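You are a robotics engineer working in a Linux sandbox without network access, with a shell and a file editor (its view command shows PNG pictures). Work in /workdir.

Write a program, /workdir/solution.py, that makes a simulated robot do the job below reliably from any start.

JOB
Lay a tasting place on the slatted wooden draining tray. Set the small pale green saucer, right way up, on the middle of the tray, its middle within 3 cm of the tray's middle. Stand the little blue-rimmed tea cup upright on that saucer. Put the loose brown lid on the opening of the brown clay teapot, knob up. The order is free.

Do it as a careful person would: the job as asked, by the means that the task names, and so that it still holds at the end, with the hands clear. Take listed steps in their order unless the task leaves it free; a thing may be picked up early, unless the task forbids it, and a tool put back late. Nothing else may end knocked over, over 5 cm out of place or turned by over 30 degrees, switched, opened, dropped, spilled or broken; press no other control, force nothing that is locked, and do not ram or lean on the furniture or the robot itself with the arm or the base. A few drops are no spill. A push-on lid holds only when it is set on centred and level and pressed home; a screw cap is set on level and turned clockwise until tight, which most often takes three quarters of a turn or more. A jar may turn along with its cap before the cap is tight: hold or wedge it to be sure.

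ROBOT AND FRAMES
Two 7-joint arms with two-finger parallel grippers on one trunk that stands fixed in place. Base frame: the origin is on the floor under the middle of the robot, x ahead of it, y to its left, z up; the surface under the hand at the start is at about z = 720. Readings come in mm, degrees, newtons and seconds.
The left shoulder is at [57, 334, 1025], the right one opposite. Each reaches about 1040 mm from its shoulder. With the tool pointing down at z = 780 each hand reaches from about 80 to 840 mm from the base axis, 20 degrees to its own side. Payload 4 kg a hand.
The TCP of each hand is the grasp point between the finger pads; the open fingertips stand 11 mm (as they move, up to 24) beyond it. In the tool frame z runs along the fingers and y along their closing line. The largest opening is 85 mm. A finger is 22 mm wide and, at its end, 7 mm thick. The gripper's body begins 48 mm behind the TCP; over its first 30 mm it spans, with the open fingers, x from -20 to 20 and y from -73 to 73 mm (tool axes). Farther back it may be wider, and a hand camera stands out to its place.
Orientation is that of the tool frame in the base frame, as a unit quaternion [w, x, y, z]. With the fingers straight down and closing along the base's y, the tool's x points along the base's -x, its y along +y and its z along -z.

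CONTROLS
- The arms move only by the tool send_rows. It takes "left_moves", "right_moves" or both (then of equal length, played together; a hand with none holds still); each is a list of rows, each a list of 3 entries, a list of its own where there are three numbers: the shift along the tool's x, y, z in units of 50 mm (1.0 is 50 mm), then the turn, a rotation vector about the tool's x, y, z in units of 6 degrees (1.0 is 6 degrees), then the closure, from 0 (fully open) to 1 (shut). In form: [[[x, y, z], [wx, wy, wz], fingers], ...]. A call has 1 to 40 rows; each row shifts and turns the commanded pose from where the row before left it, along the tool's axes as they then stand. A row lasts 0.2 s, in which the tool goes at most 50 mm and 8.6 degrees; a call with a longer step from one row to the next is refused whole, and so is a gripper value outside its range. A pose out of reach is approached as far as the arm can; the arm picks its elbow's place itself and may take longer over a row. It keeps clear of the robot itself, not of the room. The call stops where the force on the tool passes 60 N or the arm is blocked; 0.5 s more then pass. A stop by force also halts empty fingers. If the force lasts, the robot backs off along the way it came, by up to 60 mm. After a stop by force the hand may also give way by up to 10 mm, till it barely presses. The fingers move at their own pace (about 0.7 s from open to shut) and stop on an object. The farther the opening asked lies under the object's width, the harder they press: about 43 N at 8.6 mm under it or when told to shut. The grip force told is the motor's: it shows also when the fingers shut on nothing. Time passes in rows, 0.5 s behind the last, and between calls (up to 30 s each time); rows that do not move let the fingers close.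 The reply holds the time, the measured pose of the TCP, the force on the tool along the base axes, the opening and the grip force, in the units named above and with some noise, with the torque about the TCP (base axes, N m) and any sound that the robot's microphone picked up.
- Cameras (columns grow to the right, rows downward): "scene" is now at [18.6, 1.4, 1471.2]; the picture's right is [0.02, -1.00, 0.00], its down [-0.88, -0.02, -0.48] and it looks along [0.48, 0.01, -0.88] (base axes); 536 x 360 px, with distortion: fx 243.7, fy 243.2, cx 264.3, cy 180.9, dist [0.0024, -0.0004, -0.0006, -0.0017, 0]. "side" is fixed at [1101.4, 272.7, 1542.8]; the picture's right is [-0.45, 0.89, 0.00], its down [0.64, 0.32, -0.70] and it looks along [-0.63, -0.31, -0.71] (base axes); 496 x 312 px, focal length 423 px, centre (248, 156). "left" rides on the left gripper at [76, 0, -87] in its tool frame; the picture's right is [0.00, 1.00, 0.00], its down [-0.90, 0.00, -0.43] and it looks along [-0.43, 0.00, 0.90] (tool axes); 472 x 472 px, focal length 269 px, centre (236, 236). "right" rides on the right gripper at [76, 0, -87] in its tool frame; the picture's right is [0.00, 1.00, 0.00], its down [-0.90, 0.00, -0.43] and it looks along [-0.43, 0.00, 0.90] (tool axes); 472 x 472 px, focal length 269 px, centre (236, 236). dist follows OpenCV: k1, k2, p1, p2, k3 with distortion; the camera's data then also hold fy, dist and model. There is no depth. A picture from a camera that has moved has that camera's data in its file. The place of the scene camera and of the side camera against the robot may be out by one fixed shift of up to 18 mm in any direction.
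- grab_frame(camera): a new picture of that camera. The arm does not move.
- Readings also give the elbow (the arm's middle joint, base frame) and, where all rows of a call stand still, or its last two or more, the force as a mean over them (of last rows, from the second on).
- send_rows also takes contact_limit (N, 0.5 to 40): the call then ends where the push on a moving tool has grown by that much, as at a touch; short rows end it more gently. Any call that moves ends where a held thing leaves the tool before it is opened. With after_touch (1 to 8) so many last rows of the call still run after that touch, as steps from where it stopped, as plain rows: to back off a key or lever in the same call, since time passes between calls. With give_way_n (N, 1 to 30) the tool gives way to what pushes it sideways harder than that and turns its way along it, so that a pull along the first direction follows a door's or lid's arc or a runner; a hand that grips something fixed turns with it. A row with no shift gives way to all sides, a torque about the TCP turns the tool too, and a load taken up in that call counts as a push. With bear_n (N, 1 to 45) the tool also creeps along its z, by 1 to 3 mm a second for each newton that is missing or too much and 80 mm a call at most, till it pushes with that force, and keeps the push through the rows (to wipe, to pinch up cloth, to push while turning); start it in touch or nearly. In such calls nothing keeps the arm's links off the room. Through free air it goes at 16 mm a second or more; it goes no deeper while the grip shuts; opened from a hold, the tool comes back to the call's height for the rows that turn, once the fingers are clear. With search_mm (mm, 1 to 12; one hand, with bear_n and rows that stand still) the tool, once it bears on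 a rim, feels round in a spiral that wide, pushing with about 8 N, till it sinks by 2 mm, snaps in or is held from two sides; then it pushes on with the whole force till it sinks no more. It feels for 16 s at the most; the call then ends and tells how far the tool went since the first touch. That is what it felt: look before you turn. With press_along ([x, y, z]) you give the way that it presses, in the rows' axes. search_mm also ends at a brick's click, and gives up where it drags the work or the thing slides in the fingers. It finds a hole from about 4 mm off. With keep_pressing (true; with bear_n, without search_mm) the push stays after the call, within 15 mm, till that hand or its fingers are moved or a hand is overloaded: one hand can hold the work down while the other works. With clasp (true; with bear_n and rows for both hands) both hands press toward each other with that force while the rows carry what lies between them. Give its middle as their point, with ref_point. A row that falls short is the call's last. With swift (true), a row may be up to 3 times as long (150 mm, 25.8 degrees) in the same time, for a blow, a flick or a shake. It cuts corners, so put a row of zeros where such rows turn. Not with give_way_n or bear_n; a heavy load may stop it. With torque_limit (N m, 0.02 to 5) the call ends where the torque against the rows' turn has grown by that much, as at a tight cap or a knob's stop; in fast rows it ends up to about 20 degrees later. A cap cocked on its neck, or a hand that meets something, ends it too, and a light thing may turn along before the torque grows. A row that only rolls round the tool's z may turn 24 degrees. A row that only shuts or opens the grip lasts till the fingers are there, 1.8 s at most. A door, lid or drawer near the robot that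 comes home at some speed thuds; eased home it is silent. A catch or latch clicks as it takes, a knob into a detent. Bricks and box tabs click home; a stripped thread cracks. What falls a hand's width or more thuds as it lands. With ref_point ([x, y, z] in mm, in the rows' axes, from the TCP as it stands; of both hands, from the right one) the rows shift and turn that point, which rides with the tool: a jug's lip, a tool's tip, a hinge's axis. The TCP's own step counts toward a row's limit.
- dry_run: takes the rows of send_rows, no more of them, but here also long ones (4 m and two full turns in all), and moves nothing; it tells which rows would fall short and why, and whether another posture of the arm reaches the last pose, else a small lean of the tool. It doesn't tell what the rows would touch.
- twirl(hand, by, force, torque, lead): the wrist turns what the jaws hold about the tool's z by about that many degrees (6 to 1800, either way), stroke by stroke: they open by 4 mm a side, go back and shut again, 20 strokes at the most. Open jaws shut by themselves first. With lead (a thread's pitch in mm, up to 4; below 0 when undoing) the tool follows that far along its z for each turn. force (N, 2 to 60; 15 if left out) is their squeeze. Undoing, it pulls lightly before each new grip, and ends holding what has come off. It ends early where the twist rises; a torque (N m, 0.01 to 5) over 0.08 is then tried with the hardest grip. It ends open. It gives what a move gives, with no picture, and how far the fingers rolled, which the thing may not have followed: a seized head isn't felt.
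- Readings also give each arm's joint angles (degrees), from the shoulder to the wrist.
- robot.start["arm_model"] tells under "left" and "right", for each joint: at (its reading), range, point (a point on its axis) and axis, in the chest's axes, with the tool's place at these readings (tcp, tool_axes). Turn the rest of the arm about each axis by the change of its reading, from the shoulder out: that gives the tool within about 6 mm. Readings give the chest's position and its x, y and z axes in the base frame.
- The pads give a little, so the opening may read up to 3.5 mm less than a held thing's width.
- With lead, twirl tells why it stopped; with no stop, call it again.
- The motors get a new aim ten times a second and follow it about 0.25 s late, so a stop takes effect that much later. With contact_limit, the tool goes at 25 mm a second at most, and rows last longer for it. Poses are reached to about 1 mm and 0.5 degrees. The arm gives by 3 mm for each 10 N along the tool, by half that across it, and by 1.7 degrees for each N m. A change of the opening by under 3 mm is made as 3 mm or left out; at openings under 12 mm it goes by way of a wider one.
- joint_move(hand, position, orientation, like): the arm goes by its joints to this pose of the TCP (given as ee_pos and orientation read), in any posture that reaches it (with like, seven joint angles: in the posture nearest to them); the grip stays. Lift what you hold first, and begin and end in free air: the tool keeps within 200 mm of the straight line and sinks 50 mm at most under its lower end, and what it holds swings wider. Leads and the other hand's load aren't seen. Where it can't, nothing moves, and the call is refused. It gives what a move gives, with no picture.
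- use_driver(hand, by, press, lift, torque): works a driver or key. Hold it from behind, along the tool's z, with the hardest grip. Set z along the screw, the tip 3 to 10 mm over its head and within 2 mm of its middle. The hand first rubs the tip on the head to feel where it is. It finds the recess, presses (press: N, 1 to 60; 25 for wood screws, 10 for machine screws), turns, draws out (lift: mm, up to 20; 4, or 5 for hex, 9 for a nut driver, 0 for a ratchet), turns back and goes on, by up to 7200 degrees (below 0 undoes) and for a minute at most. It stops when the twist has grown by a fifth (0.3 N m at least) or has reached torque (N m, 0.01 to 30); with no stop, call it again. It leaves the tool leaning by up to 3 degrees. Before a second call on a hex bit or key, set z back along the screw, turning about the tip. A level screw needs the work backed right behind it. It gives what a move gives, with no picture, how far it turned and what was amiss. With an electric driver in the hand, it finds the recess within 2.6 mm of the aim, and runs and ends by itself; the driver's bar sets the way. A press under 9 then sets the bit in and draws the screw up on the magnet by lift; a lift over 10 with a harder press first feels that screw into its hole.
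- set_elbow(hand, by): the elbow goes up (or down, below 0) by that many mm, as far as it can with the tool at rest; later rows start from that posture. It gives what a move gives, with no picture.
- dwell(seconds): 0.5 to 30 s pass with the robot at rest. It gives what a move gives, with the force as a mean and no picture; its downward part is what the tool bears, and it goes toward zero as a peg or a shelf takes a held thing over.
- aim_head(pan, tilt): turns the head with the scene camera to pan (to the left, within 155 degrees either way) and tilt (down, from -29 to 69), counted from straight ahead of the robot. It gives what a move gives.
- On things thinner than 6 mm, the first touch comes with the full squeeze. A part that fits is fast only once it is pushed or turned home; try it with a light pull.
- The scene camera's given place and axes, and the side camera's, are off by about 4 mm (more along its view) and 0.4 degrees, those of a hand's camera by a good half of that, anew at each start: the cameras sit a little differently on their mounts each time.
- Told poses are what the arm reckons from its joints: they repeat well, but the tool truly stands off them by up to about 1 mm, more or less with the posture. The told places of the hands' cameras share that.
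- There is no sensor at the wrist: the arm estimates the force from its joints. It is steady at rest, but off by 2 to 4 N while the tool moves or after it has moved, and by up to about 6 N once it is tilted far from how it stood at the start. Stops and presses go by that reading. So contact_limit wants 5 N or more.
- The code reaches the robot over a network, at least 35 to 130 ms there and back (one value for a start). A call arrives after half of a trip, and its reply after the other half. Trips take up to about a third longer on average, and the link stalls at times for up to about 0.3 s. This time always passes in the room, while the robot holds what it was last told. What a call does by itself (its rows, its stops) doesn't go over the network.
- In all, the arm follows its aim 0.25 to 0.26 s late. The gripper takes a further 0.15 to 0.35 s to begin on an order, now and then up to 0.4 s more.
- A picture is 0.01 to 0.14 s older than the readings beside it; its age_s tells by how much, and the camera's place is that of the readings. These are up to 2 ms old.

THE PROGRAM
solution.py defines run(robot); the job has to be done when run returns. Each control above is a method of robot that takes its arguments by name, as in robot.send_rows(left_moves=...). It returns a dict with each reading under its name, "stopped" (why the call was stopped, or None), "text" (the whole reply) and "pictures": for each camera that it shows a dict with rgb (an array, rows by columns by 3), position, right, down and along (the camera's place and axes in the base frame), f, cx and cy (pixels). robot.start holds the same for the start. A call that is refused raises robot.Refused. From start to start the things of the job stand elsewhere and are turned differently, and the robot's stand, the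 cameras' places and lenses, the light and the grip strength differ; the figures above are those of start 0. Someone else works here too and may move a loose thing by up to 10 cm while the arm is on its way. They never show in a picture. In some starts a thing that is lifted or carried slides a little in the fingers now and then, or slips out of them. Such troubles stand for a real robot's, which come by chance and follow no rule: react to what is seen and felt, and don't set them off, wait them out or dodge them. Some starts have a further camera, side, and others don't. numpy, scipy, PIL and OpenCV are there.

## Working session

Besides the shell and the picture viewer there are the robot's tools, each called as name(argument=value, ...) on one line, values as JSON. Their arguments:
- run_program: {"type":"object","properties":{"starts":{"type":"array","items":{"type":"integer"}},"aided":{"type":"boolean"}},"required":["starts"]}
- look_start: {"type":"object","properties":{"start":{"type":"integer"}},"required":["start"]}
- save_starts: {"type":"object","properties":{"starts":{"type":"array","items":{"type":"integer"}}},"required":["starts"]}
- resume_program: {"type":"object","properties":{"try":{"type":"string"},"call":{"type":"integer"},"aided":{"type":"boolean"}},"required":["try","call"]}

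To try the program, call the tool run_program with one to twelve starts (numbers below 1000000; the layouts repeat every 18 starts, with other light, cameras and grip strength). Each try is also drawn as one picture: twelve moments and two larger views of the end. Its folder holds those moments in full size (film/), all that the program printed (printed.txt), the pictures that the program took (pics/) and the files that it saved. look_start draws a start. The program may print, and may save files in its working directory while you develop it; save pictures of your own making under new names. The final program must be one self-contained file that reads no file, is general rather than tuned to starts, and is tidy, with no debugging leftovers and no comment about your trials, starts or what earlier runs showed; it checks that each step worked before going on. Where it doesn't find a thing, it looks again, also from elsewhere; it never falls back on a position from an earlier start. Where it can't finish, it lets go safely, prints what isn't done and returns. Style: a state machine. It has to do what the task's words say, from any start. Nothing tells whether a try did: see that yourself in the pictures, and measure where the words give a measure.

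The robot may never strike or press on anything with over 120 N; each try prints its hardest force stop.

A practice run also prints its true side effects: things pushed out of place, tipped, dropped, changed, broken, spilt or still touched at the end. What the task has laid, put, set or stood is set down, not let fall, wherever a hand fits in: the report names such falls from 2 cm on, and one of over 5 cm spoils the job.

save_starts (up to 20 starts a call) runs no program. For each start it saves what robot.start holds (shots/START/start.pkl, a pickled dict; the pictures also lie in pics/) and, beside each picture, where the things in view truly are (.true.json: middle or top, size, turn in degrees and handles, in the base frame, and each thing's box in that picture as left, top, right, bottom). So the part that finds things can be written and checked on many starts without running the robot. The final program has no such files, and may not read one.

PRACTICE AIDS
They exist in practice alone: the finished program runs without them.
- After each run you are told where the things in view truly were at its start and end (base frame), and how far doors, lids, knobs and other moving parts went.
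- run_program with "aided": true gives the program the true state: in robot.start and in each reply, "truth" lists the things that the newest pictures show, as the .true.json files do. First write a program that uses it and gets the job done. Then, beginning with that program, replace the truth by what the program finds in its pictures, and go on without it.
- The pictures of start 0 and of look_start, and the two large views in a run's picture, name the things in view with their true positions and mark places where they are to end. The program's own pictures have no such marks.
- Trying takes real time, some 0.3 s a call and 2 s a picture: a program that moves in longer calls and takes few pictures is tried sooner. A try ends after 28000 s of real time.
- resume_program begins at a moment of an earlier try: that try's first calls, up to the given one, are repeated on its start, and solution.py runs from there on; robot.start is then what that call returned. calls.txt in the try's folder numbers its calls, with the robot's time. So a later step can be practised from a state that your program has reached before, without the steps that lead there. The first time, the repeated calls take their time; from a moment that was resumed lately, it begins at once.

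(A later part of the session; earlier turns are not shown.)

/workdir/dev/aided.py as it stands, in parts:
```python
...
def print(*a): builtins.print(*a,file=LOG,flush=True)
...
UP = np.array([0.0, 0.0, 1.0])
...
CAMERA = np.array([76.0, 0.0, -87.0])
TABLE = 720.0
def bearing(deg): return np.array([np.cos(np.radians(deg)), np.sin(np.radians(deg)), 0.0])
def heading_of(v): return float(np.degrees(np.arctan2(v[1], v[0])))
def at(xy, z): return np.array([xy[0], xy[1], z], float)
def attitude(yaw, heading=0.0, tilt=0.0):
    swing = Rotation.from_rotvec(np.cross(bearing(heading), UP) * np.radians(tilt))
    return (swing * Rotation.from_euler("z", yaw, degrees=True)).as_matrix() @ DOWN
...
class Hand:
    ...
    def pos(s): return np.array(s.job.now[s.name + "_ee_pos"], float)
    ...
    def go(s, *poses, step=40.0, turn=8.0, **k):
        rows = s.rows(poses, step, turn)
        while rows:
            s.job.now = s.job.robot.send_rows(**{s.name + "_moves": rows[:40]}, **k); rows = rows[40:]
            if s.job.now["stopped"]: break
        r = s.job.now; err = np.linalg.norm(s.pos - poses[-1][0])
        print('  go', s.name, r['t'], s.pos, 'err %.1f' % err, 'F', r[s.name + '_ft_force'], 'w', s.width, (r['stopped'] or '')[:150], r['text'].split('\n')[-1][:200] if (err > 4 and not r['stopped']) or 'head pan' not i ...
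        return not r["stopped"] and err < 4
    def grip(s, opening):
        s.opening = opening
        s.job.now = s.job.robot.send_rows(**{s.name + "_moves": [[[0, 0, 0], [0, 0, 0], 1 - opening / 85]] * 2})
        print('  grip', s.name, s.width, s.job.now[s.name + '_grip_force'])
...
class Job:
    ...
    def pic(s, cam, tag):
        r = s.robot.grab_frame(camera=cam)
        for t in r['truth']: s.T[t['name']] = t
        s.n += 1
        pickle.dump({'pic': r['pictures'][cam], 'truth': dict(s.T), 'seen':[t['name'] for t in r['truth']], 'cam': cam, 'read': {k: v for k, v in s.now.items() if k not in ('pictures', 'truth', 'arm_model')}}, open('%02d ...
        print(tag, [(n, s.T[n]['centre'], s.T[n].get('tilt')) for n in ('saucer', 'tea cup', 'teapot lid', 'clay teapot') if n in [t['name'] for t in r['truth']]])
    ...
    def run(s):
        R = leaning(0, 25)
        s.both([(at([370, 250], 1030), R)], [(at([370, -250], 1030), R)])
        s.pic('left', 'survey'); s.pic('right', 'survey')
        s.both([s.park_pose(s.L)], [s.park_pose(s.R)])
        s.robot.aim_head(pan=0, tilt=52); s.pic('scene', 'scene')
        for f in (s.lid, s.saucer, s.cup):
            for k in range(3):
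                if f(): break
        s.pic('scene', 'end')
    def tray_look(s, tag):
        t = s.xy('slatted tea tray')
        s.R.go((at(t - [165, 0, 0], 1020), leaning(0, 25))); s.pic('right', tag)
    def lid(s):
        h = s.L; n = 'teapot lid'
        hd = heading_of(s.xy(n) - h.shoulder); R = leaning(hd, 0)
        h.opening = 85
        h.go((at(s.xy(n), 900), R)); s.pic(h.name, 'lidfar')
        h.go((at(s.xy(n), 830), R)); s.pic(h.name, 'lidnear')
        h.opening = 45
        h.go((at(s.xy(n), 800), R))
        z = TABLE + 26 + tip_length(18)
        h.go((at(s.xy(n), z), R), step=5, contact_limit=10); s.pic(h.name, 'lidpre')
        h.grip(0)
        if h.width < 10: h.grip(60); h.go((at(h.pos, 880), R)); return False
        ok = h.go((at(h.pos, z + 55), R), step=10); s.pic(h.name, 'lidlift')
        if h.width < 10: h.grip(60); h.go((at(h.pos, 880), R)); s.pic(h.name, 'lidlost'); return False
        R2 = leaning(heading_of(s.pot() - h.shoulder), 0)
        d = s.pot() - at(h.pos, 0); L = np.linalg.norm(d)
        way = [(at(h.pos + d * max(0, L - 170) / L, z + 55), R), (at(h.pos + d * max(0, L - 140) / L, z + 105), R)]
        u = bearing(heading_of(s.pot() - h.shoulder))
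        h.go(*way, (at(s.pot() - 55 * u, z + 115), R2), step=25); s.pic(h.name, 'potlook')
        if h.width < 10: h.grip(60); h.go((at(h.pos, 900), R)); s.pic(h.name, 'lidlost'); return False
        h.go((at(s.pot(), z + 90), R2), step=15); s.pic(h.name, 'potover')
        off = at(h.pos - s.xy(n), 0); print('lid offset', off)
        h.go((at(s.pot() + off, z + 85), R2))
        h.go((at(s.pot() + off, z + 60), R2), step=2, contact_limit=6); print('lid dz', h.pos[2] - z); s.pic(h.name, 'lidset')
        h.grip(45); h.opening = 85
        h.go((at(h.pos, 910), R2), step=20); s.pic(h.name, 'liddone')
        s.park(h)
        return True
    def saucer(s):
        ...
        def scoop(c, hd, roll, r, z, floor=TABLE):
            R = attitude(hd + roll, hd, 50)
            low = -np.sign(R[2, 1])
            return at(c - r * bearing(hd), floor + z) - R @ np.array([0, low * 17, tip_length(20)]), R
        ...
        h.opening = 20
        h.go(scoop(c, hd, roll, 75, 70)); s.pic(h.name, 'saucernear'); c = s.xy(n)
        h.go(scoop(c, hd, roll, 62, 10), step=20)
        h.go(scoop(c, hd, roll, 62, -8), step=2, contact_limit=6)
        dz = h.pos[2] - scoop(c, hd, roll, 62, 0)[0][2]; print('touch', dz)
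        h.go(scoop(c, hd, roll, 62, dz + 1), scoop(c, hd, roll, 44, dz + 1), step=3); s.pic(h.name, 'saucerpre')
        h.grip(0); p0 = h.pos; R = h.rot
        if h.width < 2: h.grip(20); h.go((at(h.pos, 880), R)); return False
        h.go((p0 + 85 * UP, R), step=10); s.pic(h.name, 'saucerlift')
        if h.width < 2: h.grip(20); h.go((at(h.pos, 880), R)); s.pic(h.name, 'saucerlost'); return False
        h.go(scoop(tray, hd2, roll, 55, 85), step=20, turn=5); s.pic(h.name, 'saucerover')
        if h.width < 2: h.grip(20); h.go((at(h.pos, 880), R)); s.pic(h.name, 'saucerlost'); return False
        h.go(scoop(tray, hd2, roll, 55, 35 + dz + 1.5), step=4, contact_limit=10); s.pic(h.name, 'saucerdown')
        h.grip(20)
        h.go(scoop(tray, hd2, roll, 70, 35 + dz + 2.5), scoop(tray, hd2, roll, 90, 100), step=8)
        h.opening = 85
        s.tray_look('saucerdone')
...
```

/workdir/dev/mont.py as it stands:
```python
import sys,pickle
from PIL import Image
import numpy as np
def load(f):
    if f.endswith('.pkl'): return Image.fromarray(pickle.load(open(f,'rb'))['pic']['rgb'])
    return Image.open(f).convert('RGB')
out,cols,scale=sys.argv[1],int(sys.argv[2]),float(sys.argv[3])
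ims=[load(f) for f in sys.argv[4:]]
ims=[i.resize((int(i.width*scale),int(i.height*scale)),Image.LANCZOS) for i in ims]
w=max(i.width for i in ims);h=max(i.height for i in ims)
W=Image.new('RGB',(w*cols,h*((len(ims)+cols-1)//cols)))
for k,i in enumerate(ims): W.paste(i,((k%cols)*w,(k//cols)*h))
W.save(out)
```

```bash
cd /workdir; for s in 3 7 8 10; do echo "== $s"; grep -A8 -E '^touch' runs/007_start$s/log.txt | sed -e "s/, ('tea cup.*//" | grep -v -E '^--|^tray' | cut -c1-130; grep 'saucer approach' runs/007_start$s/log.txt; done; echo; for s in 1 2 4 5 6 9 11 12; do grep -A3 -E '^touch' runs/007_start$s/log.txt | sed -e "s/, ('tea cup.*//" | cut -c1-80 | tr '\n' ' '; echo; done; grep -A12 'cup approach' runs/007_start6/log.txt | sed -e "s/, ('teapot.*//" | cut -c1-170 | head -14; cd runs/007_start6; python3 ../../dev/mont.py ../../pics/m.png 4 1 $(ls *cuppre* *cuplift* *cuplost* *cupfar* *cupdone*)
```

```text
== 3
touch -0.957691613517909
  go right 40.8 [ 412.3 -371.   748.5] err 0.6 F [-4.2, -0.9, -1.6] w 20.4   []
saucerpre [('saucer', [453.0, -331.0, 726.0], 0)
  grip right 5.5 23.0
  go right 44.9 [ 411.6 -370.6  834.1] err 0.7 F [-1.8, 0.5, 0.6] w 4.3   []
saucerlift [('saucer', [451.0, -333.0, 795.0], 29)
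  go right 47.2 [ 538.6 -297.9  833.8] err 114.6 F [-3.5, -0.2, 0.5] w 0.0 stopped in row 8 (right hand): the held thing left the 
saucerover [('saucer', [510.0, -283.0, 726.0], 0)
  grip right 19.9 0.1
touch -0.6576916135179545
  go right 70.2 [ 473.2 -318.5  748.3] err 1.3 F [-2.0, -0.5, 0.8] w 19.9   []
saucerpre [('saucer', [510.0, -278.0, 726.0], 1)
  grip right 7.9 24.8
  go right 73.6 [ 473.7 -318.2  815.5] err 18.9 F [-1.2, 0.3, -1.6] w 0.0 stopped in row 8 (right hand): the held thing left the t
saucerlift [('saucer', [505.0, -282.0, 726.0], 0)
  grip right 19.9 0.1
  go right 76.7 [ 473.9 -318.7  879.9] err 0.3 F [-1.1, 0.2, -0.3] w 19.9   []
saucerlost [('saucer', [505.0, -282.0, 726.0], 0)
touch -0.5576916135179317
  go right 93.4 [ 468.4 -318.9  748.5] err 0.7 F [-3.0, -1.0, 0.3] w 20.4   []
saucerpre [('saucer', [508.0, -279.0, 726.0], 0)
  grip right 6.5 24.0
  go right 97.3 [ 468.5 -318.9  827.2] err 6.8 F [-0.7, 0.2, -0.5] w 0.0 stopped in row 9 (right hand): the held thing left the to
saucerlift [('saucer', [494.0, -294.0, 726.0], 0)
  grip right 19.9 0.0
  go right 100.1 [ 469.3 -319.4  879.9] err 0.7 F [0.8, 0.4, -0.4] w 19.9   []
saucerlost [('saucer', [494.0, -294.0, 726.0], 0)
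saucer approach 1.5373300831502807 45 -90
saucer approach 1.5510517187247586 45 -90
saucer approach 1.481837251493941 45 -90
== 7
touch -0.6576916135179545
  go right 61.6 [ 420.5 -423.   748.4] err 1.2 F [1.3, -1.9, 0.1] w 20.1   []
saucerpre [('saucer', [450.0, -374.0, 726.0], 0)
  grip right 6.1 25.8
  go right 65.0 [ 421.4 -422.7  798.7] err 35.1 F [1.3, -1.8, -0.5] w 0.0 stopped in row 6 (right hand): the held thing left the t
saucerlift [('saucer', [450.0, -372.0, 726.0], 0)
  grip right 20.1 0.0
  go right 67.9 [ 421.1 -422.7  880.5] err 0.5 F [1.8, -0.9, 0.4] w 20.1   []
saucerlost [('saucer', [450.0, -372.0, 726.0], 0)
touch -1.357691613518
  go right 87.5 [ 423.9 -417.1  747.9] err 0.6 F [-1.4, -3.7, 3.2] w 19.7   []
saucerpre [('saucer', [453.0, -368.0, 726.0], 0)
  grip right 6.5 26.3
  go right 91.4 [ 423.7 -416.4  832.7] err 0.5 F [1.3, -1.4, -0.2] w 4.4   []
saucerlift [('saucer', [451.0, -370.0, 792.0], 31)
  go right 96.4 [ 681.1 -166.3  834.5] err 0.9 F [-0.1, -1.0, -1.5] w 4.4   []
saucerover [('saucer', [733.0, -152.0, 793.0], 32)
  go right 99.7 [ 680.8 -166.4  783.8] err 0.7 F [-0.9, -1.0, 1.1] w 5.1   []
saucer approach 0.273319010201657 60 -90
saucer approach 0.3066862117751055 60 -90
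== 8
touch -0.2576916135179772
  go right 53.8 [ 436.1 -343.2  748.5] err 1.3 F [-0.2, -3.9, -2.7] w 20.4   []
saucerpre [('saucer', [451.0, -289.0, 726.0], 0)
  grip right 6.5 27.0
  go right 57.8 [ 436.  -343.4  833.7] err 0.6 F [-2.4, -1.5, -5.5] w 0.0 stopped in row 9 (right hand): the held thing left the t
saucerlift [('saucer', [442.0, -319.0, 726.0], 0)
  grip right 20.1 0.1
  go right 60.4 [ 436.2 -343.7  880.3] err 0.5 F [-1.4, -2.7, -3.5] w 20.1   []
saucerlost [('saucer', [442.0, -319.0, 726.0], 0)
touch -1.2576916135179772
  go right 79.6 [ 428.9 -368.3  748.1] err 0.8 F [-1.5, -3.6, -3.6] w 19.6   []
saucerpre [('saucer', [443.0, -313.0, 726.0], 0)
  grip right 6.5 26.7
  go right 83.3 [ 429.8 -368.4  832.7] err 1.6 F [-1.0, -0.9, -5.5] w 4.4   []
saucerlift [('saucer', [444.0, -315.0, 794.0], 27)
  go right 87.5 [ 679.7 -120.4  833.8] err 0.2 F [-1.5, -1.3, -3.5] w 4.4   []
saucerover [('saucer', [731.0, -101.0, 795.0], 29)
  go right 90.8 [ 680.3 -119.6  785. ] err 1.5 F [0.6, -0.3, 0.5] w 5.3   []
saucer approach 0.36666666666666664 75 -90
saucer approach 0.36666666666666664 75 -90
== 10
touch -0.8576916135179999
  go right 54.0 [ 461.8 -423.1  748. ] err 1.1 F [-1.3, -0.7, 2.8] w 19.6   []
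saucerpre [('saucer', [491.0, -373.0, 726.0], 0)
  grip right 6.8 23.1
  go right 57.7 [ 462.3 -422.6  822. ] err 11.5 F [-2.9, 0.7, 1.6] w 0.0 stopped in row 8 (right hand): the held thing left the to
saucerlift [('saucer', [488.0, -377.0, 726.0], 0)
  grip right 20.0 0.2
  go right 60.1 [ 462.1 -422.6  880.5] err 0.5 F [-2.7, 0.8, 1.1] w 20.0   []
saucerlost [('saucer', [488.0, -377.0, 726.0], 0)
touch -0.7576916135179772
  go right 78.0 [ 462.1 -421.7  748.1] err 0.8 F [-2.6, -1.2, 3.7] w 20.0   []
saucerpre [('saucer', [491.0, -372.0, 726.0], 0)
  grip right 6.8 23.9
  go right 81.8 [ 462.8 -422.   833.3] err 0.8 F [-1.5, -0.3, 1.2] w 4.4   []
saucerlift [('saucer', [490.0, -374.0, 795.0], 28)
  go right 86.4 [ 694.  -120.2  833. ] err 0.9 F [-1.0, -1.0, 1.5] w 4.4   []
saucerover [('saucer', [745.0, -101.0, 793.0], 29)
  go right 89.6 [ 694.2 -119.5  785.6] err 1.3 F [-1.9, -2.0, 4.0] w 5.2   []
saucer approach 0.26666666666666666 60 -90
saucer approach 0.26666666666666666 60 -90

touch -1.957691613517909   go right 53.9 [ 413.4 -302.7  747.8] err 1.2 F [-0.3, -3.9, 6.2] w 19.6   [] saucerpre [('saucer', [414.0, -246.0, 726.0], 0)   grip right 6.8 19.9 
touch 0.44230838648206827   go right 64.1 [ 565.2 -176.4  749.6] err 0.9 F [0.2, -0.1, -0.3] w 20.4   [] saucerpre [('saucer', [579.0, -121.0, 726.0], 0)   grip right 6.0 33.7 
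touch -0.2576916135179772   go right 61.1 [ 593.1 -429.   748.3] err 1.1 F [-0.6, -0.9, 1.7] w 19.9   [] saucerpre [('saucer', [643.0, -400.0, 726.0], 0)   grip right 5.9 38.1 
touch -1.357691613518   go right 51.2 [ 411.2 -321.9  747.7] err 1.0 F [1.6, -1.9, 4.7] w 22.0   [] saucerpre [('saucer', [455.0, -301.0, 734.0], 20)   grip right 0.0 18.6 -- touch -0.35769161351799994   go right 76.1 [ 446.9 -349.6  748.7] err 0.7 F [0.8, -1.0, 4.0] w 20.0   [] saucerpre [('saucer', [462.0, -295.0, 726.0], 0)   grip right 6.4 22.1 
touch -1.0576916135179317   go right 55.1 [ 480.9 -365.   748.2] err 1.1 F [-0.7, 1.8, -1.1] w 19.6   [] saucerpre [('saucer', [496.0, -310.0, 726.0], 0)   grip right 6.4 29.5 
touch -1.0576916135179317   go right 62.1 [ 473.9 -270.9  748.2] err 1.2 F [-2.4, -3.0, -0.2] w 19.5   [] saucerpre [('saucer', [488.0, -216.0, 726.0], 0)   grip right 6.4 41.3 
touch -0.6576916135179545   go right 50.7 [ 405.5 -249.1  748.9] err 0.8 F [1.3, 0.4, -2.2] w 20.1   [] saucerpre [('saucer', [405.0, -191.0, 726.0], 0)   grip right 6.1 39.6 
touch -0.15769161351795447   go right 53.1 [ 420.3 -369.5  749.6] err 0.6 F [-1.9, 1.4, -1.2] w 20.3   [] saucerpre [('saucer', [436.0, -314.0, 726.0], 0)   grip right 6.5 23.8 
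cup approach 0.07525940708218802 right 25 -15
  go right 78.8 [449.  -75.4 899.6] err 0.8 F [1.1, 2.0, 0.1] w 85.2   []
cupfar [('saucer', [788.0, -51.0, 761.0], 0), ('tea cup', [487.0, -86.0, 741.0], 0)
  go right 80.1 [457.1 -78.3 819.5] err 1.1 F [0.0, 1.9, 0.3] w 85.2   []
cupnear [('saucer', [788.0, -51.0, 761.0], 0), ('tea cup', [487.0, -86.0, 741.0], 0)
  go right 83.8 [487.8 -85.6 760.4] err 1.0 F [-0.3, 2.1, 0.7] w 85.2   []
cuppre [('saucer', [788.0, -51.0, 761.0], 0), ('tea cup', [487.0, -86.0, 741.0], 0)
  grip right 61.6 29.6
  go right 88.0 [486.4 -86.7 819.7] err 1.0 F [0.4, 2.5, -1.0] w 17.6 stopped in row 6 (right hand): the held thing left the tool; the commanded pose is now the measured 
cuplift [('saucer', [788.0, -51.0, 761.0], 0), ('tea cup', [508.0, -66.0, 745.0], 56)
  grip right 85.2 0.0
  go right 91.1 [485.9 -86.7 879.7] err 0.5 F [0.5, 1.3, -0.4] w 85.2   []
cuplost [('saucer', [788.0, -51.0, 761.0], 0), ('tea cup', [515.0, -69.0, 744.0], 61)
--
```

View /workdir/pics/m.png

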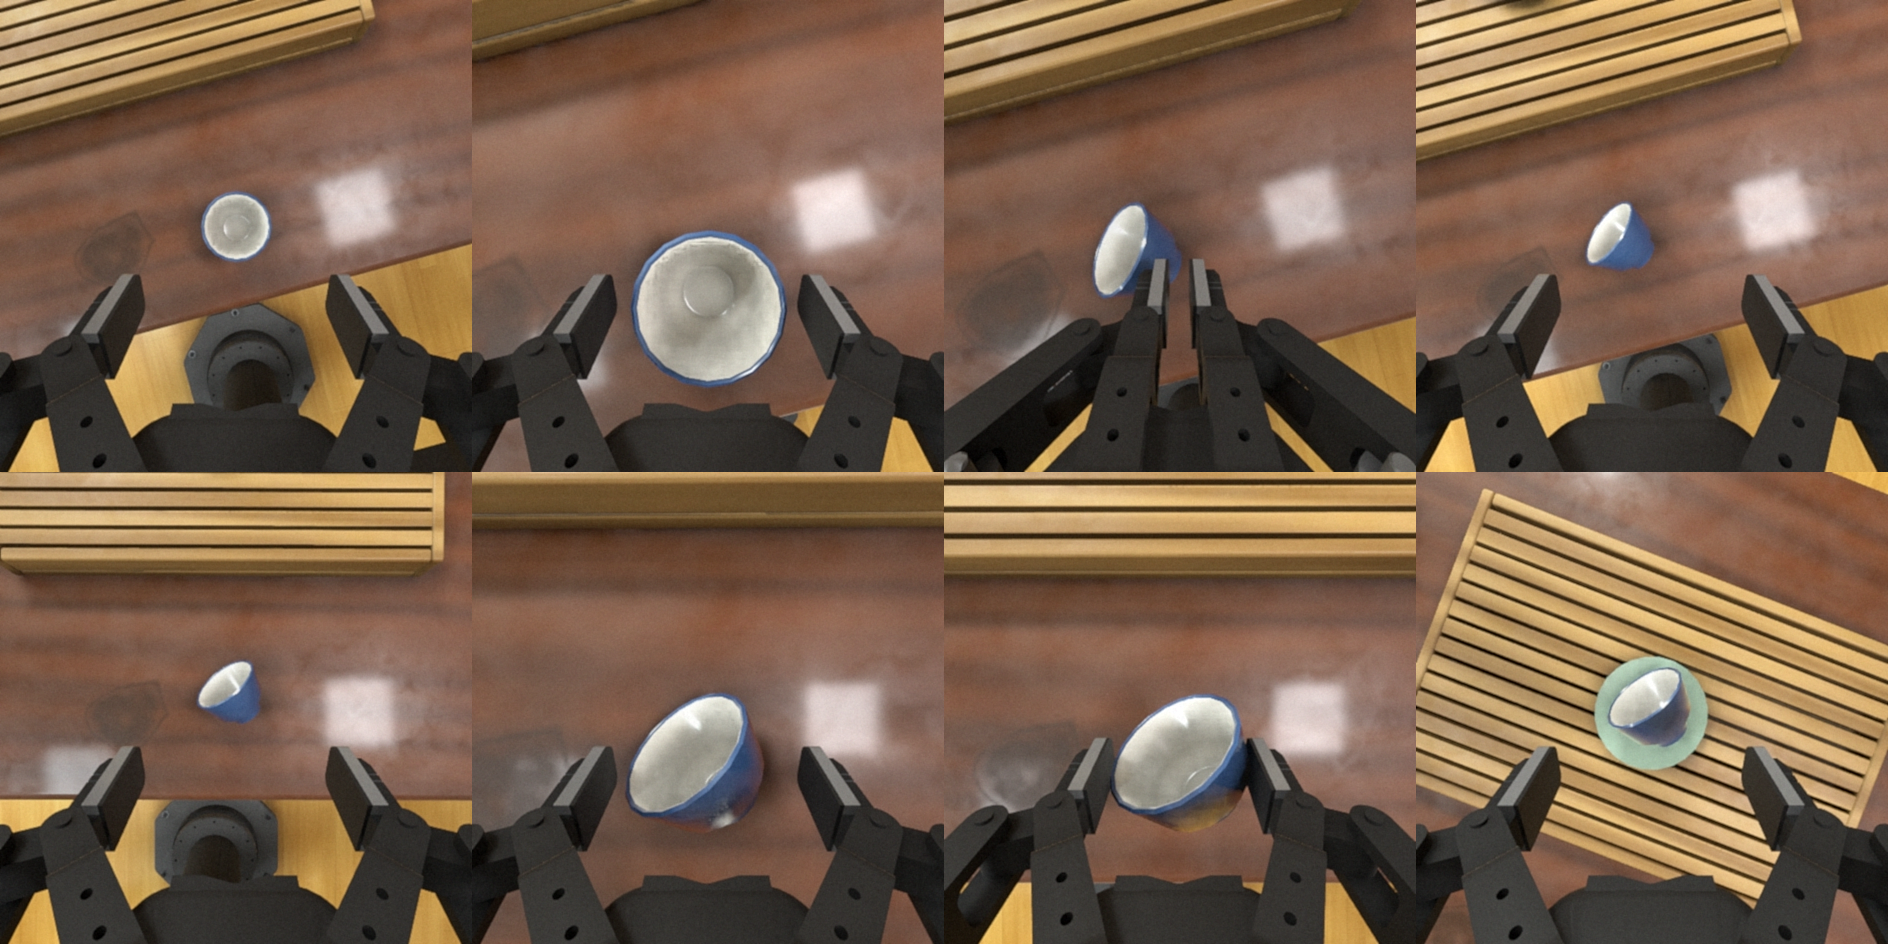

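```bash
cd /workdir; python3 - <<'E'
s=open('dev/aided.py').read()
old=s[s.index("        h.go((p0 + 85 * UP, R), step=10)"):s.index("        h.opening = 85\n        s.tray_look('saucerdone')")]
new='''        up = np.sign(R[2, 1])
        F = np.array([0, up * 18.0, 115.5])
        foot = at(p0 + R @ F, TABLE + dz + 1)
        def stand(t, z=0.0, deeper=0.0):
            Rt = attitude(hd + roll, hd, t)
            return foot + z * UP - Rt @ (F - [0, 0, deeper]), Rt
        h.go(stand(50, -5), stand(40, -3), stand(30, -1), stand(20, 0), stand(10, 1), step=8, turn=3); s.pic(h.name, 'saucerstand')
        if h.width < 2: h.grip(20); h.go((at(h.pos, 880), R)); s.pic(h.name, 'saucerlost'); return False
        h.grip(16); s.pic(h.name, 'saucerloose')
        h.go(stand(10, 1, DEEP), step=4, contact_limit=10); s.pic(h.name, 'saucerdeep')
        h.grip(0); s.pic(h.name, 'saucerregrip')
        if h.width < 2: h.grip(20); h.go((at(h.pos, 880), R)); s.pic(h.name, 'saucerlost'); return False
        h.go(stand(10, 10, DEEP), stand(30, 12, DEEP), stand(50, 15, DEEP), stand(50, 50, DEEP), step=10, turn=5); s.pic(h.name, 'saucerlift')
        if h.width < 2: h.grip(20); h.go((at(h.pos, 880), R)); s.pic(h.name, 'saucerlost'); return False
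        h.go(scoop(tray, hd2, roll, 40, 75), step=20, turn=5); s.pic(h.name, 'saucerover')
        if h.width < 2: h.grip(20); h.go((at(h.pos, 880), R)); s.pic(h.name, 'saucerlost'); return False
        h.go(scoop(tray, hd2, roll, 40, 35 + dz + 1.5), step=3, contact_limit=6); s.pic(h.name, 'saucerdown'); print('down', h.pos[2] - scoop(tray, hd2, roll, 40, 35 + dz)[0][2])
        h.grip(20); s.pic(h.name, 'saucerfree')
        h.go(scoop(tray, hd2, roll, 45, 35 + dz + 2.5), scoop(tray, hd2, roll, 75, 35 + dz + 2.5), scoop(tray, hd2, roll, 90, 100), step=6)
'''
s=s.replace(old,new).replace("TABLE = 720.0","TABLE = 720.0\nDEEP = 18")
open('dev/aided.py','w').write(s)
s=s.replace("for f in (s.lid, s.saucer, s.cup)","for f in (s.saucer,)")
open('solution.py','w').write(s)
E
```

```text
(no output)
```

run_program(starts=[3,8,10], aided=true)

```text
start 3: the program ran to its end; ended at 46 s after 41 calls; force stops 0; side effects: none; picture: runs/008_start3/film.png
truly, at the start (base frame, mm): saucer middle [449.0, -335.0, 726.0], turned 99.0 degrees; slatted tea tray top top [700.0, -231.0, 755.0], turned -90.0 degrees; tea cup middle [471.0, -452.0, 741.0], turned 96.0 degrees; teapot lid middle [471.0, -75.0, 740.0], turned 10.0 degrees; clay teapot middle [495.0, 321.0, 760.0], turned -94.0 degrees; leaf dish middle [780.0, 139.0, 738.0], turned -90.0 degrees; slatted tea tray middle [700.0, -231.0, 737.0], turned -90.0 degrees; tea cloth middle [562.0, -671.0, 723.0], its own corners [[414.0, -550.0, 723.0], [438.0, -809.0, 724.0], [700.0, -788.0, 724.0], [676.0, -530.0, 726.0]], 100% lying open
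truly, at the end (base frame, mm): saucer middle [697.0, -228.0, 761.0], turned 56.0 degrees; slatted tea tray top top [700.0, -231.0, 755.0], turned -90.0 degrees; tea cup middle [471.0, -452.0, 741.0], turned 96.0 degrees; teapot lid middle [471.0, -75.0, 740.0], turned 10.0 degrees; clay teapot middle [495.0, 321.0, 760.0], turned -94.0 degrees; slatted tea tray middle [700.0, -231.0, 737.0], turned -90.0 degrees; leaf dish middle [780.0, 139.0, 738.0], turned -90.0 degrees

start 8: the program ran to its end; ended at 84 s after 55 calls; force stops 0; side effects: none; picture: runs/008_start8/film.png
truly, at the start (base frame, mm): saucer middle [450.0, -294.0, 726.0], turned -42.0 degrees; slatted tea tray top top [739.0, -100.0, 755.0], turned -90.0 degrees; tea cup middle [496.0, 101.0, 741.0], turned -12.0 degrees; teapot lid middle [512.0, 6.0, 740.0], turned 86.0 degrees; clay teapot middle [461.0, 268.0, 760.0], turned -136.0 degrees; slatted tea tray middle [739.0, -100.0, 737.0], turned -90.0 degrees; leaf dish middle [819.0, 270.0, 738.0], turned -90.0 degrees
truly, at the end (base frame, mm): saucer middle [737.0, -103.0, 761.0], turned -98.0 degrees; slatted tea tray top top [739.0, -100.0, 755.0], turned -90.0 degrees; tea cup middle [496.0, 101.0, 741.0], turned -12.0 degrees; teapot lid middle [512.0, 6.0, 740.0], turned 86.0 degrees; clay teapot middle [461.0, 268.0, 760.0], turned -136.0 degrees; slatted tea tray middle [739.0, -100.0, 737.0], turned -90.0 degrees

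start 10: the program ran to its end; ended at 60 s after 38 calls; force stops 0; side effects: none; picture: runs/008_start10/film.png
truly, at the start (base frame, mm): saucer middle [488.0, -379.0, 726.0], turned -7.0 degrees; slatted tea tray top top [754.0, -100.0, 755.0], turned -90.0 degrees; tea cup middle [400.0, 106.0, 741.0], turned -30.0 degrees; teapot lid middle [552.0, -99.0, 740.0], turned -148.0 degrees; clay teapot middle [461.0, 282.0, 760.0], turned 104.0 degrees; slatted tea tray middle [754.0, -100.0, 737.0], turned -90.0 degrees; slop bowl middle [840.0, -500.0, 760.0], turned -90.0 degrees
truly, at the end (base frame, mm): saucer middle [763.0, -98.0, 761.0], turned -45.0 degrees; slatted tea tray top top [754.0, -100.0, 755.0], turned -90.0 degrees; tea cup middle [400.0, 106.0, 741.0], turned -30.0 degrees; teapot lid middle [552.0, -99.0, 740.0], turned -148.0 degrees; clay teapot middle [461.0, 282.0, 760.0], turned 104.0 degrees; slatted tea tray middle [754.0, -100.0, 737.0], turned -90.0 degrees
```

```bash
cd /workdir; for s in 3 8 10; do echo "== $s"; sed -n '/^touch/,$p' runs/008_start$s/log.txt | sed -e "s/, ('tea cup.*//" | cut -c1-150; done | head -110; cd runs/008_start10; python3 ../../dev/mont.py ../../pics/m.png 4 1 $(ls *.pkl | sed -n 8,15p)
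```

```text
== 3
touch -0.7576916135179772
  go right 15.6 [ 411.8 -371.3  748.1] err 1.1 F [-2.8, -2.6, 0.4] w 20.4   []
saucerpre [('saucer', [452.0, -332.0, 726.0], 0)
  grip right 6.8 23.8
  go right 21.8 [ 457.7 -326.8  830.1] err 2.2 F [-0.2, -0.1, -0.5] w 4.3   []
saucerstand [('saucer', [470.0, -313.0, 766.0], 67)
  grip right 16.1 0.1
saucerloose [('saucer', [467.0, -316.0, 764.0], 64)
  go right 25.0 [ 458.5 -324.2  814.4] err 0.7 F [0.2, 0.4, 1.2] w 16.1   []
saucerdeep [('saucer', [465.0, -312.0, 764.0], 65)
  grip right 9.6 25.2
saucerregrip [('saucer', [466.0, -310.0, 764.0], 66)
  go right 30.2 [ 422.1 -361.3  819.7] err 0.6 F [-0.9, -0.7, -2.8] w 9.6   []
saucerlift [('saucer', [450.0, -328.0, 791.0], 27)
  go right 33.7 [ 652.7 -238.6  822.6] err 1.1 F [-2.9, -0.8, 0.1] w 9.6   []
saucerover [('saucer', [696.0, -228.0, 793.0], 29)
  go right 36.9 [ 653.3 -238.8  794. ] err 9.6 F [-1.2, -1.3, 1.5] w 9.2 stopped in row 12 (right hand): the force on the tool changed by as much as w
saucerdown [('saucer', [701.0, -228.0, 769.0], 20)
down 11.100000000000023
  grip right 20.4 0.1
saucerfree [('saucer', [699.0, -228.0, 767.0], 15)
  go right 42.9 [ 604. -247.  848.] err 1.0 F [-0.8, 0.8, -0.8] w 20.4   []
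  go right 45.9 [ 549.8 -234.7  983.4] err 39.7 F [-1.7, 0.4, 0.3] w 85.2  head pan, tilt: [-0.1, 52.0] []
saucerdone [('saucer', [697.0, -228.0, 761.0], 0)
end [('saucer', [697.0, -228.0, 761.0], 0)
== 8
touch -0.35769161351799994
  go right 25.8 [ 436.9 -343.1  749.3] err 0.9 F [-3.4, -2.0, -3.4] w 20.4   []
saucerpre [('saucer', [452.0, -288.0, 726.0], 0)
  grip right 6.0 27.0
  go right 31.7 [ 453.5 -283.4  831.8] err 0.8 F [-1.2, -0.7, -1.4] w 0.0   []
saucerstand [('saucer', [458.0, -264.0, 728.0], 4)
  grip right 20.1 0.0
  go right 35.1 [ 453.2 -283.6  880.1] err 0.8 F [-1.3, -2.9, -4.4] w 20.1   []
saucerlost [('saucer', [458.0, -265.0, 726.0], 0)
  go right 40.5 [ 574.2  -99.8 1019.5] err 0.6 F [0.1, -1.2, -0.5] w 20.1   []
tray [('saucer', [458.0, -265.0, 726.0], 0)
  go right 42.4 [ 458.1 -265.9  901. ] err 1.3 F [0.8, -1.2, 0.0] w 85.2   []
saucerfar [('saucer', [458.0, -265.0, 726.0], 0)
saucer approach 0.36666666666666664 75 -90
  go right 47.4 [ 435.4 -344.4  818.5] err 1.3 F [-0.2, -2.8, -2.8] w 20.4   []
saucernear [('saucer', [458.0, -265.0, 726.0], 0)
  go right 48.9 [ 439.3 -332.4  758.4] err 0.7 F [-1.5, -1.4, -1.7] w 20.4   []
  go right 51.0 [ 440.2 -333.1  748.4] err 7.8 F [-1.3, -1.6, -1.2] w 20.1 stopped in row 8 (right hand): the force on the tool changed by as much as 
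touch -0.2576916135179772
  go right 53.2 [ 444.9 -314.3  748.7] err 1.0 F [0.3, -4.6, -3.0] w 20.4   []
saucerpre [('saucer', [459.0, -260.0, 726.0], 0)
  grip right 6.5 27.3
  go right 59.2 [ 460.5 -253.4  831.2] err 1.2 F [-0.4, -0.4, -2.5] w 4.4   []
saucerstand [('saucer', [465.0, -236.0, 767.0], 66)
  grip right 16.0 0.3
saucerloose [('saucer', [465.0, -240.0, 763.0], 64)
  go right 62.1 [ 460.9 -249.9  814. ] err 1.2 F [-1.5, -1.6, -0.4] w 16.0   []
saucerdeep [('saucer', [466.0, -236.0, 762.0], 62)
  grip right 8.8 28.2
saucerregrip [('saucer', [467.0, -233.0, 762.0], 62)
  go right 67.1 [ 447.7 -301.5  820. ] err 1.0 F [-2.3, -2.0, -5.0] w 8.8   []
saucerlift [('saucer', [462.0, -257.0, 791.0], 22)
  go right 71.0 [ 694.2 -115.   824.6] err 1.1 F [-1.4, -2.6, -1.5] w 8.8   []
saucerover [('saucer', [739.0, -101.0, 796.0], 22)
  go right 74.1 [ 693.6 -115.   796.4] err 11.5 F [-0.8, -0.5, 0.2] w 8.8 stopped in row 12 (right hand): the force on the tool changed by as much as 
saucerdown [('saucer', [739.0, -102.0, 769.0], 20)
down 13.0
  grip right 20.1 0.1
saucerfree [('saucer', [738.0, -102.0, 767.0], 15)
  go right 79.9 [ 646.8 -132.   848.1] err 0.7 F [0.2, -1.1, -2.5] w 20.1   []
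  go right 83.7 [ 574.   -98.9 1020. ] err 1.1 F [-1.3, -0.6, -1.9] w 85.2   []
saucerdone [('saucer', [737.0, -103.0, 761.0], 0)
end [('saucer', [737.0, -103.0, 761.0], 0)
== 10
touch -0.6576916135179545
  go right 27.6 [ 463.1 -423.5  748.9] err 1.0 F [-0.8, -0.9, 4.0] w 20.0   []
saucerpre [('saucer', [491.0, -373.0, 726.0], 0)
  grip right 6.0 22.8
  go right 34.4 [ 494.  -369.   830.7] err 1.4 F [-0.2, -1.4, 0.3] w 4.0   []
saucerstand [('saucer', [503.0, -352.0, 765.0], 66)
  grip right 15.9 0.0
saucerloose [('saucer', [502.0, -354.0, 763.0], 63)
  go right 38.0 [ 495.5 -366.1  815. ] err 1.1 F [-0.3, -1.2, 0.6] w 15.9   []
saucerdeep [('saucer', [508.0, -347.0, 757.0], 52)
  grip right 6.4 23.1
saucerregrip [('saucer', [510.0, -343.0, 757.0], 53)
  go right 43.0 [ 469.1 -411.7  818.7] err 0.8 F [-0.4, 0.4, 1.5] w 5.2   []
saucerlift [('saucer', [497.0, -365.0, 782.0], 26)
  go right 47.7 [ 710.4 -115.5  824. ] err 1.7 F [-1.2, -0.4, 0.6] w 5.2   []
saucerover [('saucer', [762.0, -100.0, 786.0], 27)
  go right 50.8 [ 708.4 -115.2  796.1] err 11.6 F [-1.6, 0.8, 4.3] w 5.2 stopped in row 13 (right hand): the force on the tool changed by as much as w
saucerdown [('saucer', [765.0, -98.0, 767.0], 15)
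down 13.100000000000023
  grip right 20.0 0.3
saucerfree [('saucer', [764.0, -98.0, 765.0], 8)
  go right 56.5 [ 661.5 -130.8  848.2] err 0.6 F [-0.1, -1.7, 0.2] w 20.0   []
  go right 60.1 [ 588.4 -100.1 1020.4] err 0.7 F [-1.1, 0.4, -0.2] w 85.2   []
saucerdone [('saucer', [763.0, -98.0, 761.0], 0)
end [('saucer', [763.0, -98.0, 761.0], 0)
```

View /workdir/pics/m.png

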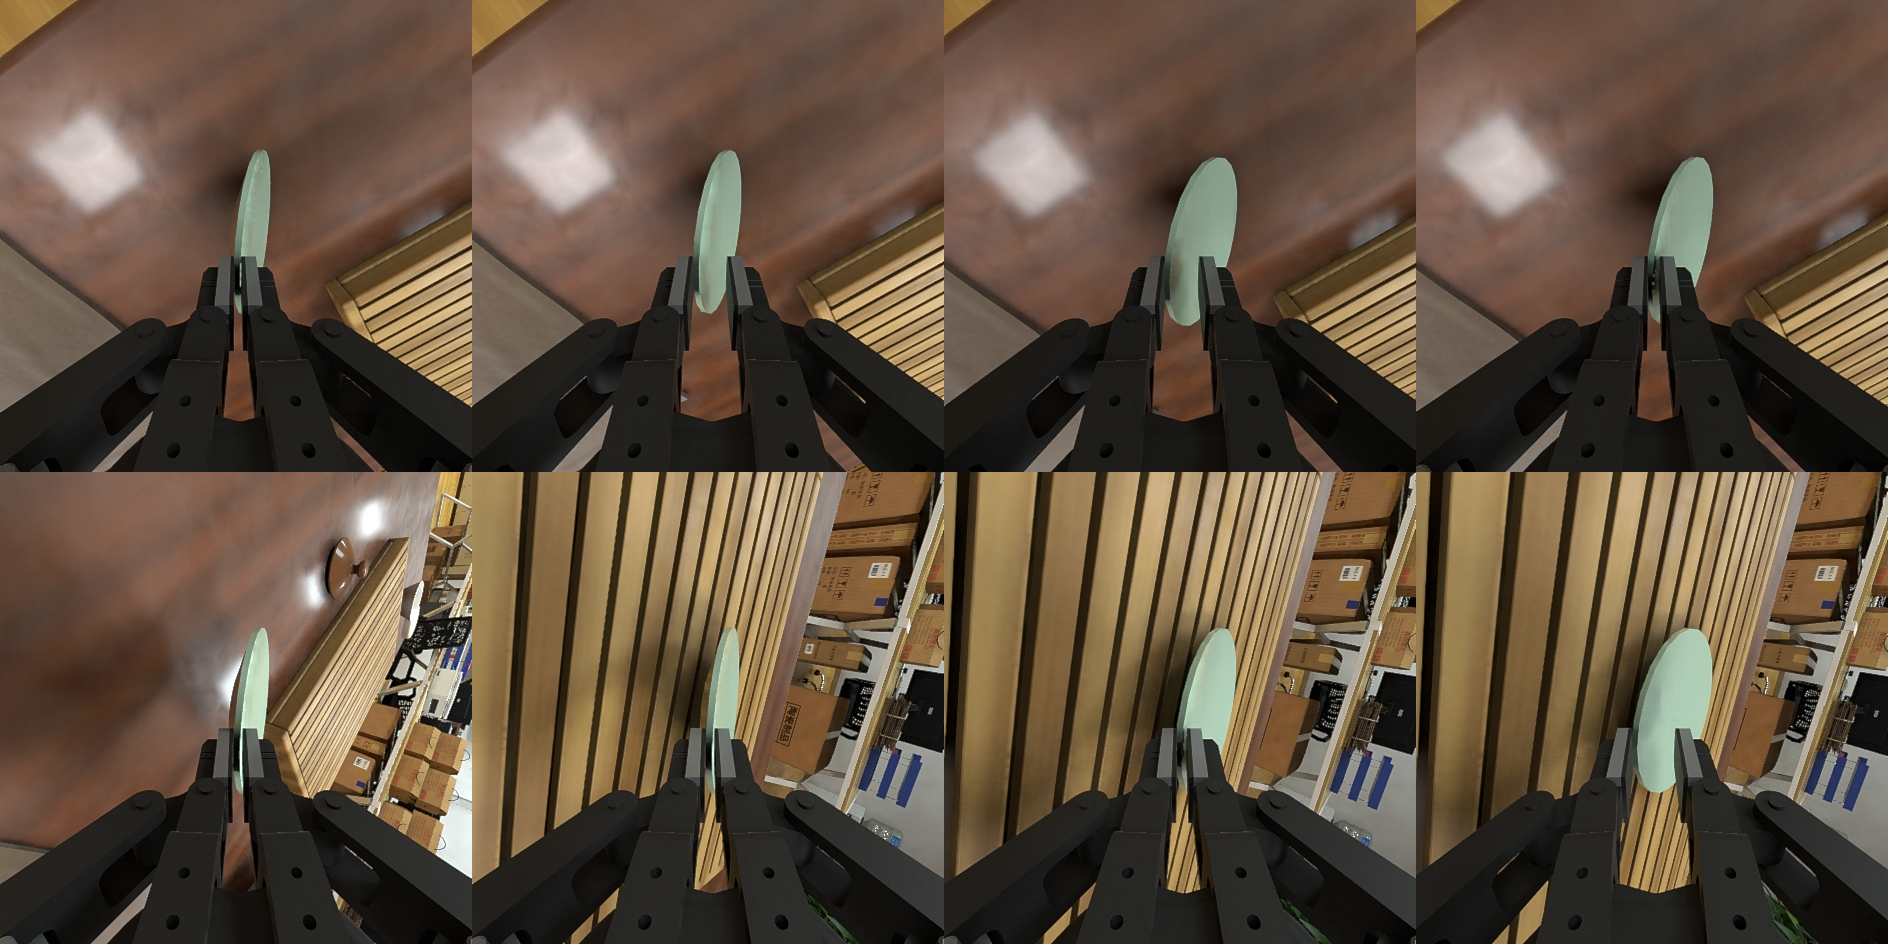

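save_starts(starts=[100,101,102,103,104,105,106,107,108,109,110,111,112,113,114,115,116,117,118,119])

```text
shots/100: start.pkl, pics/000_scene.true.json, pics/000_right.true.json, pics/000_left.true.json, pics/000_side.true.json
shots/101: start.pkl, pics/000_scene.true.json, pics/000_right.true.json, pics/000_left.true.json, pics/000_side.true.json
shots/102: start.pkl, pics/000_scene.true.json, pics/000_right.true.json, pics/000_left.true.json, pics/000_side.true.json
shots/103: start.pkl, pics/000_scene.true.json, pics/000_right.true.json, pics/000_left.true.json, pics/000_side.true.json
shots/104: start.pkl, pics/000_scene.true.json, pics/000_right.true.json, pics/000_left.true.json, pics/000_side.true.json
shots/105: start.pkl, pics/000_scene.true.json, pics/000_right.true.json, pics/000_left.true.json, pics/000_side.true.json
shots/106: start.pkl, pics/000_scene.true.json, pics/000_right.true.json, pics/000_left.true.json, pics/000_side.true.json
shots/107: start.pkl, pics/000_scene.true.json, pics/000_right.true.json, pics/000_left.true.json, pics/000_side.true.json
shots/108: start.pkl, pics/000_scene.true.json, pics/000_right.true.json, pics/000_left.true.json, pics/000_side.true.json
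shots/109: start.pkl, pics/000_scene.true.json, pics/000_right.true.json, pics/000_left.true.json, pics/000_side.true.json
shots/110: start.pkl, pics/000_scene.true.json, pics/000_right.true.json, pics/000_left.true.json, pics/000_side.true.json
shots/111: start.pkl, pics/000_scene.true.json, pics/000_right.true.json, pics/000_left.true.json, pics/000_side.true.json
shots/112: start.pkl, pics/000_scene.true.json, pics/000_right.true.json, pics/000_left.true.json, pics/000_side.true.json
shots/113: start.pkl, pics/000_scene.true.json, pics/000_right.true.json, pics/000_left.true.json, pics/000_side.true.json
shots/114: start.pkl, pics/000_scene.true.json, pics/000_right.true.json, pics/000_left.true.json, pics/000_side.true.json
shots/115: start.pkl, pics/000_scene.true.json, pics/000_right.true.json, pics/000_left.true.json, pics/000_side.true.json
shots/116: start.pkl, pics/000_scene.true.json, pics/000_right.true.json, pics/000_left.true.json, pics/000_side.true.json
shots/117: start.pkl, pics/000_scene.true.json, pics/000_right.true.json, pics/000_left.true.json, pics/000_side.true.json
shots/118: start.pkl, pics/000_scene.true.json, pics/000_right.true.json, pics/000_left.true.json, pics/000_side.true.json
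shots/119: start.pkl, pics/000_scene.true.json, pics/000_right.true.json, pics/000_left.true.json, pics/000_side.true.json
```

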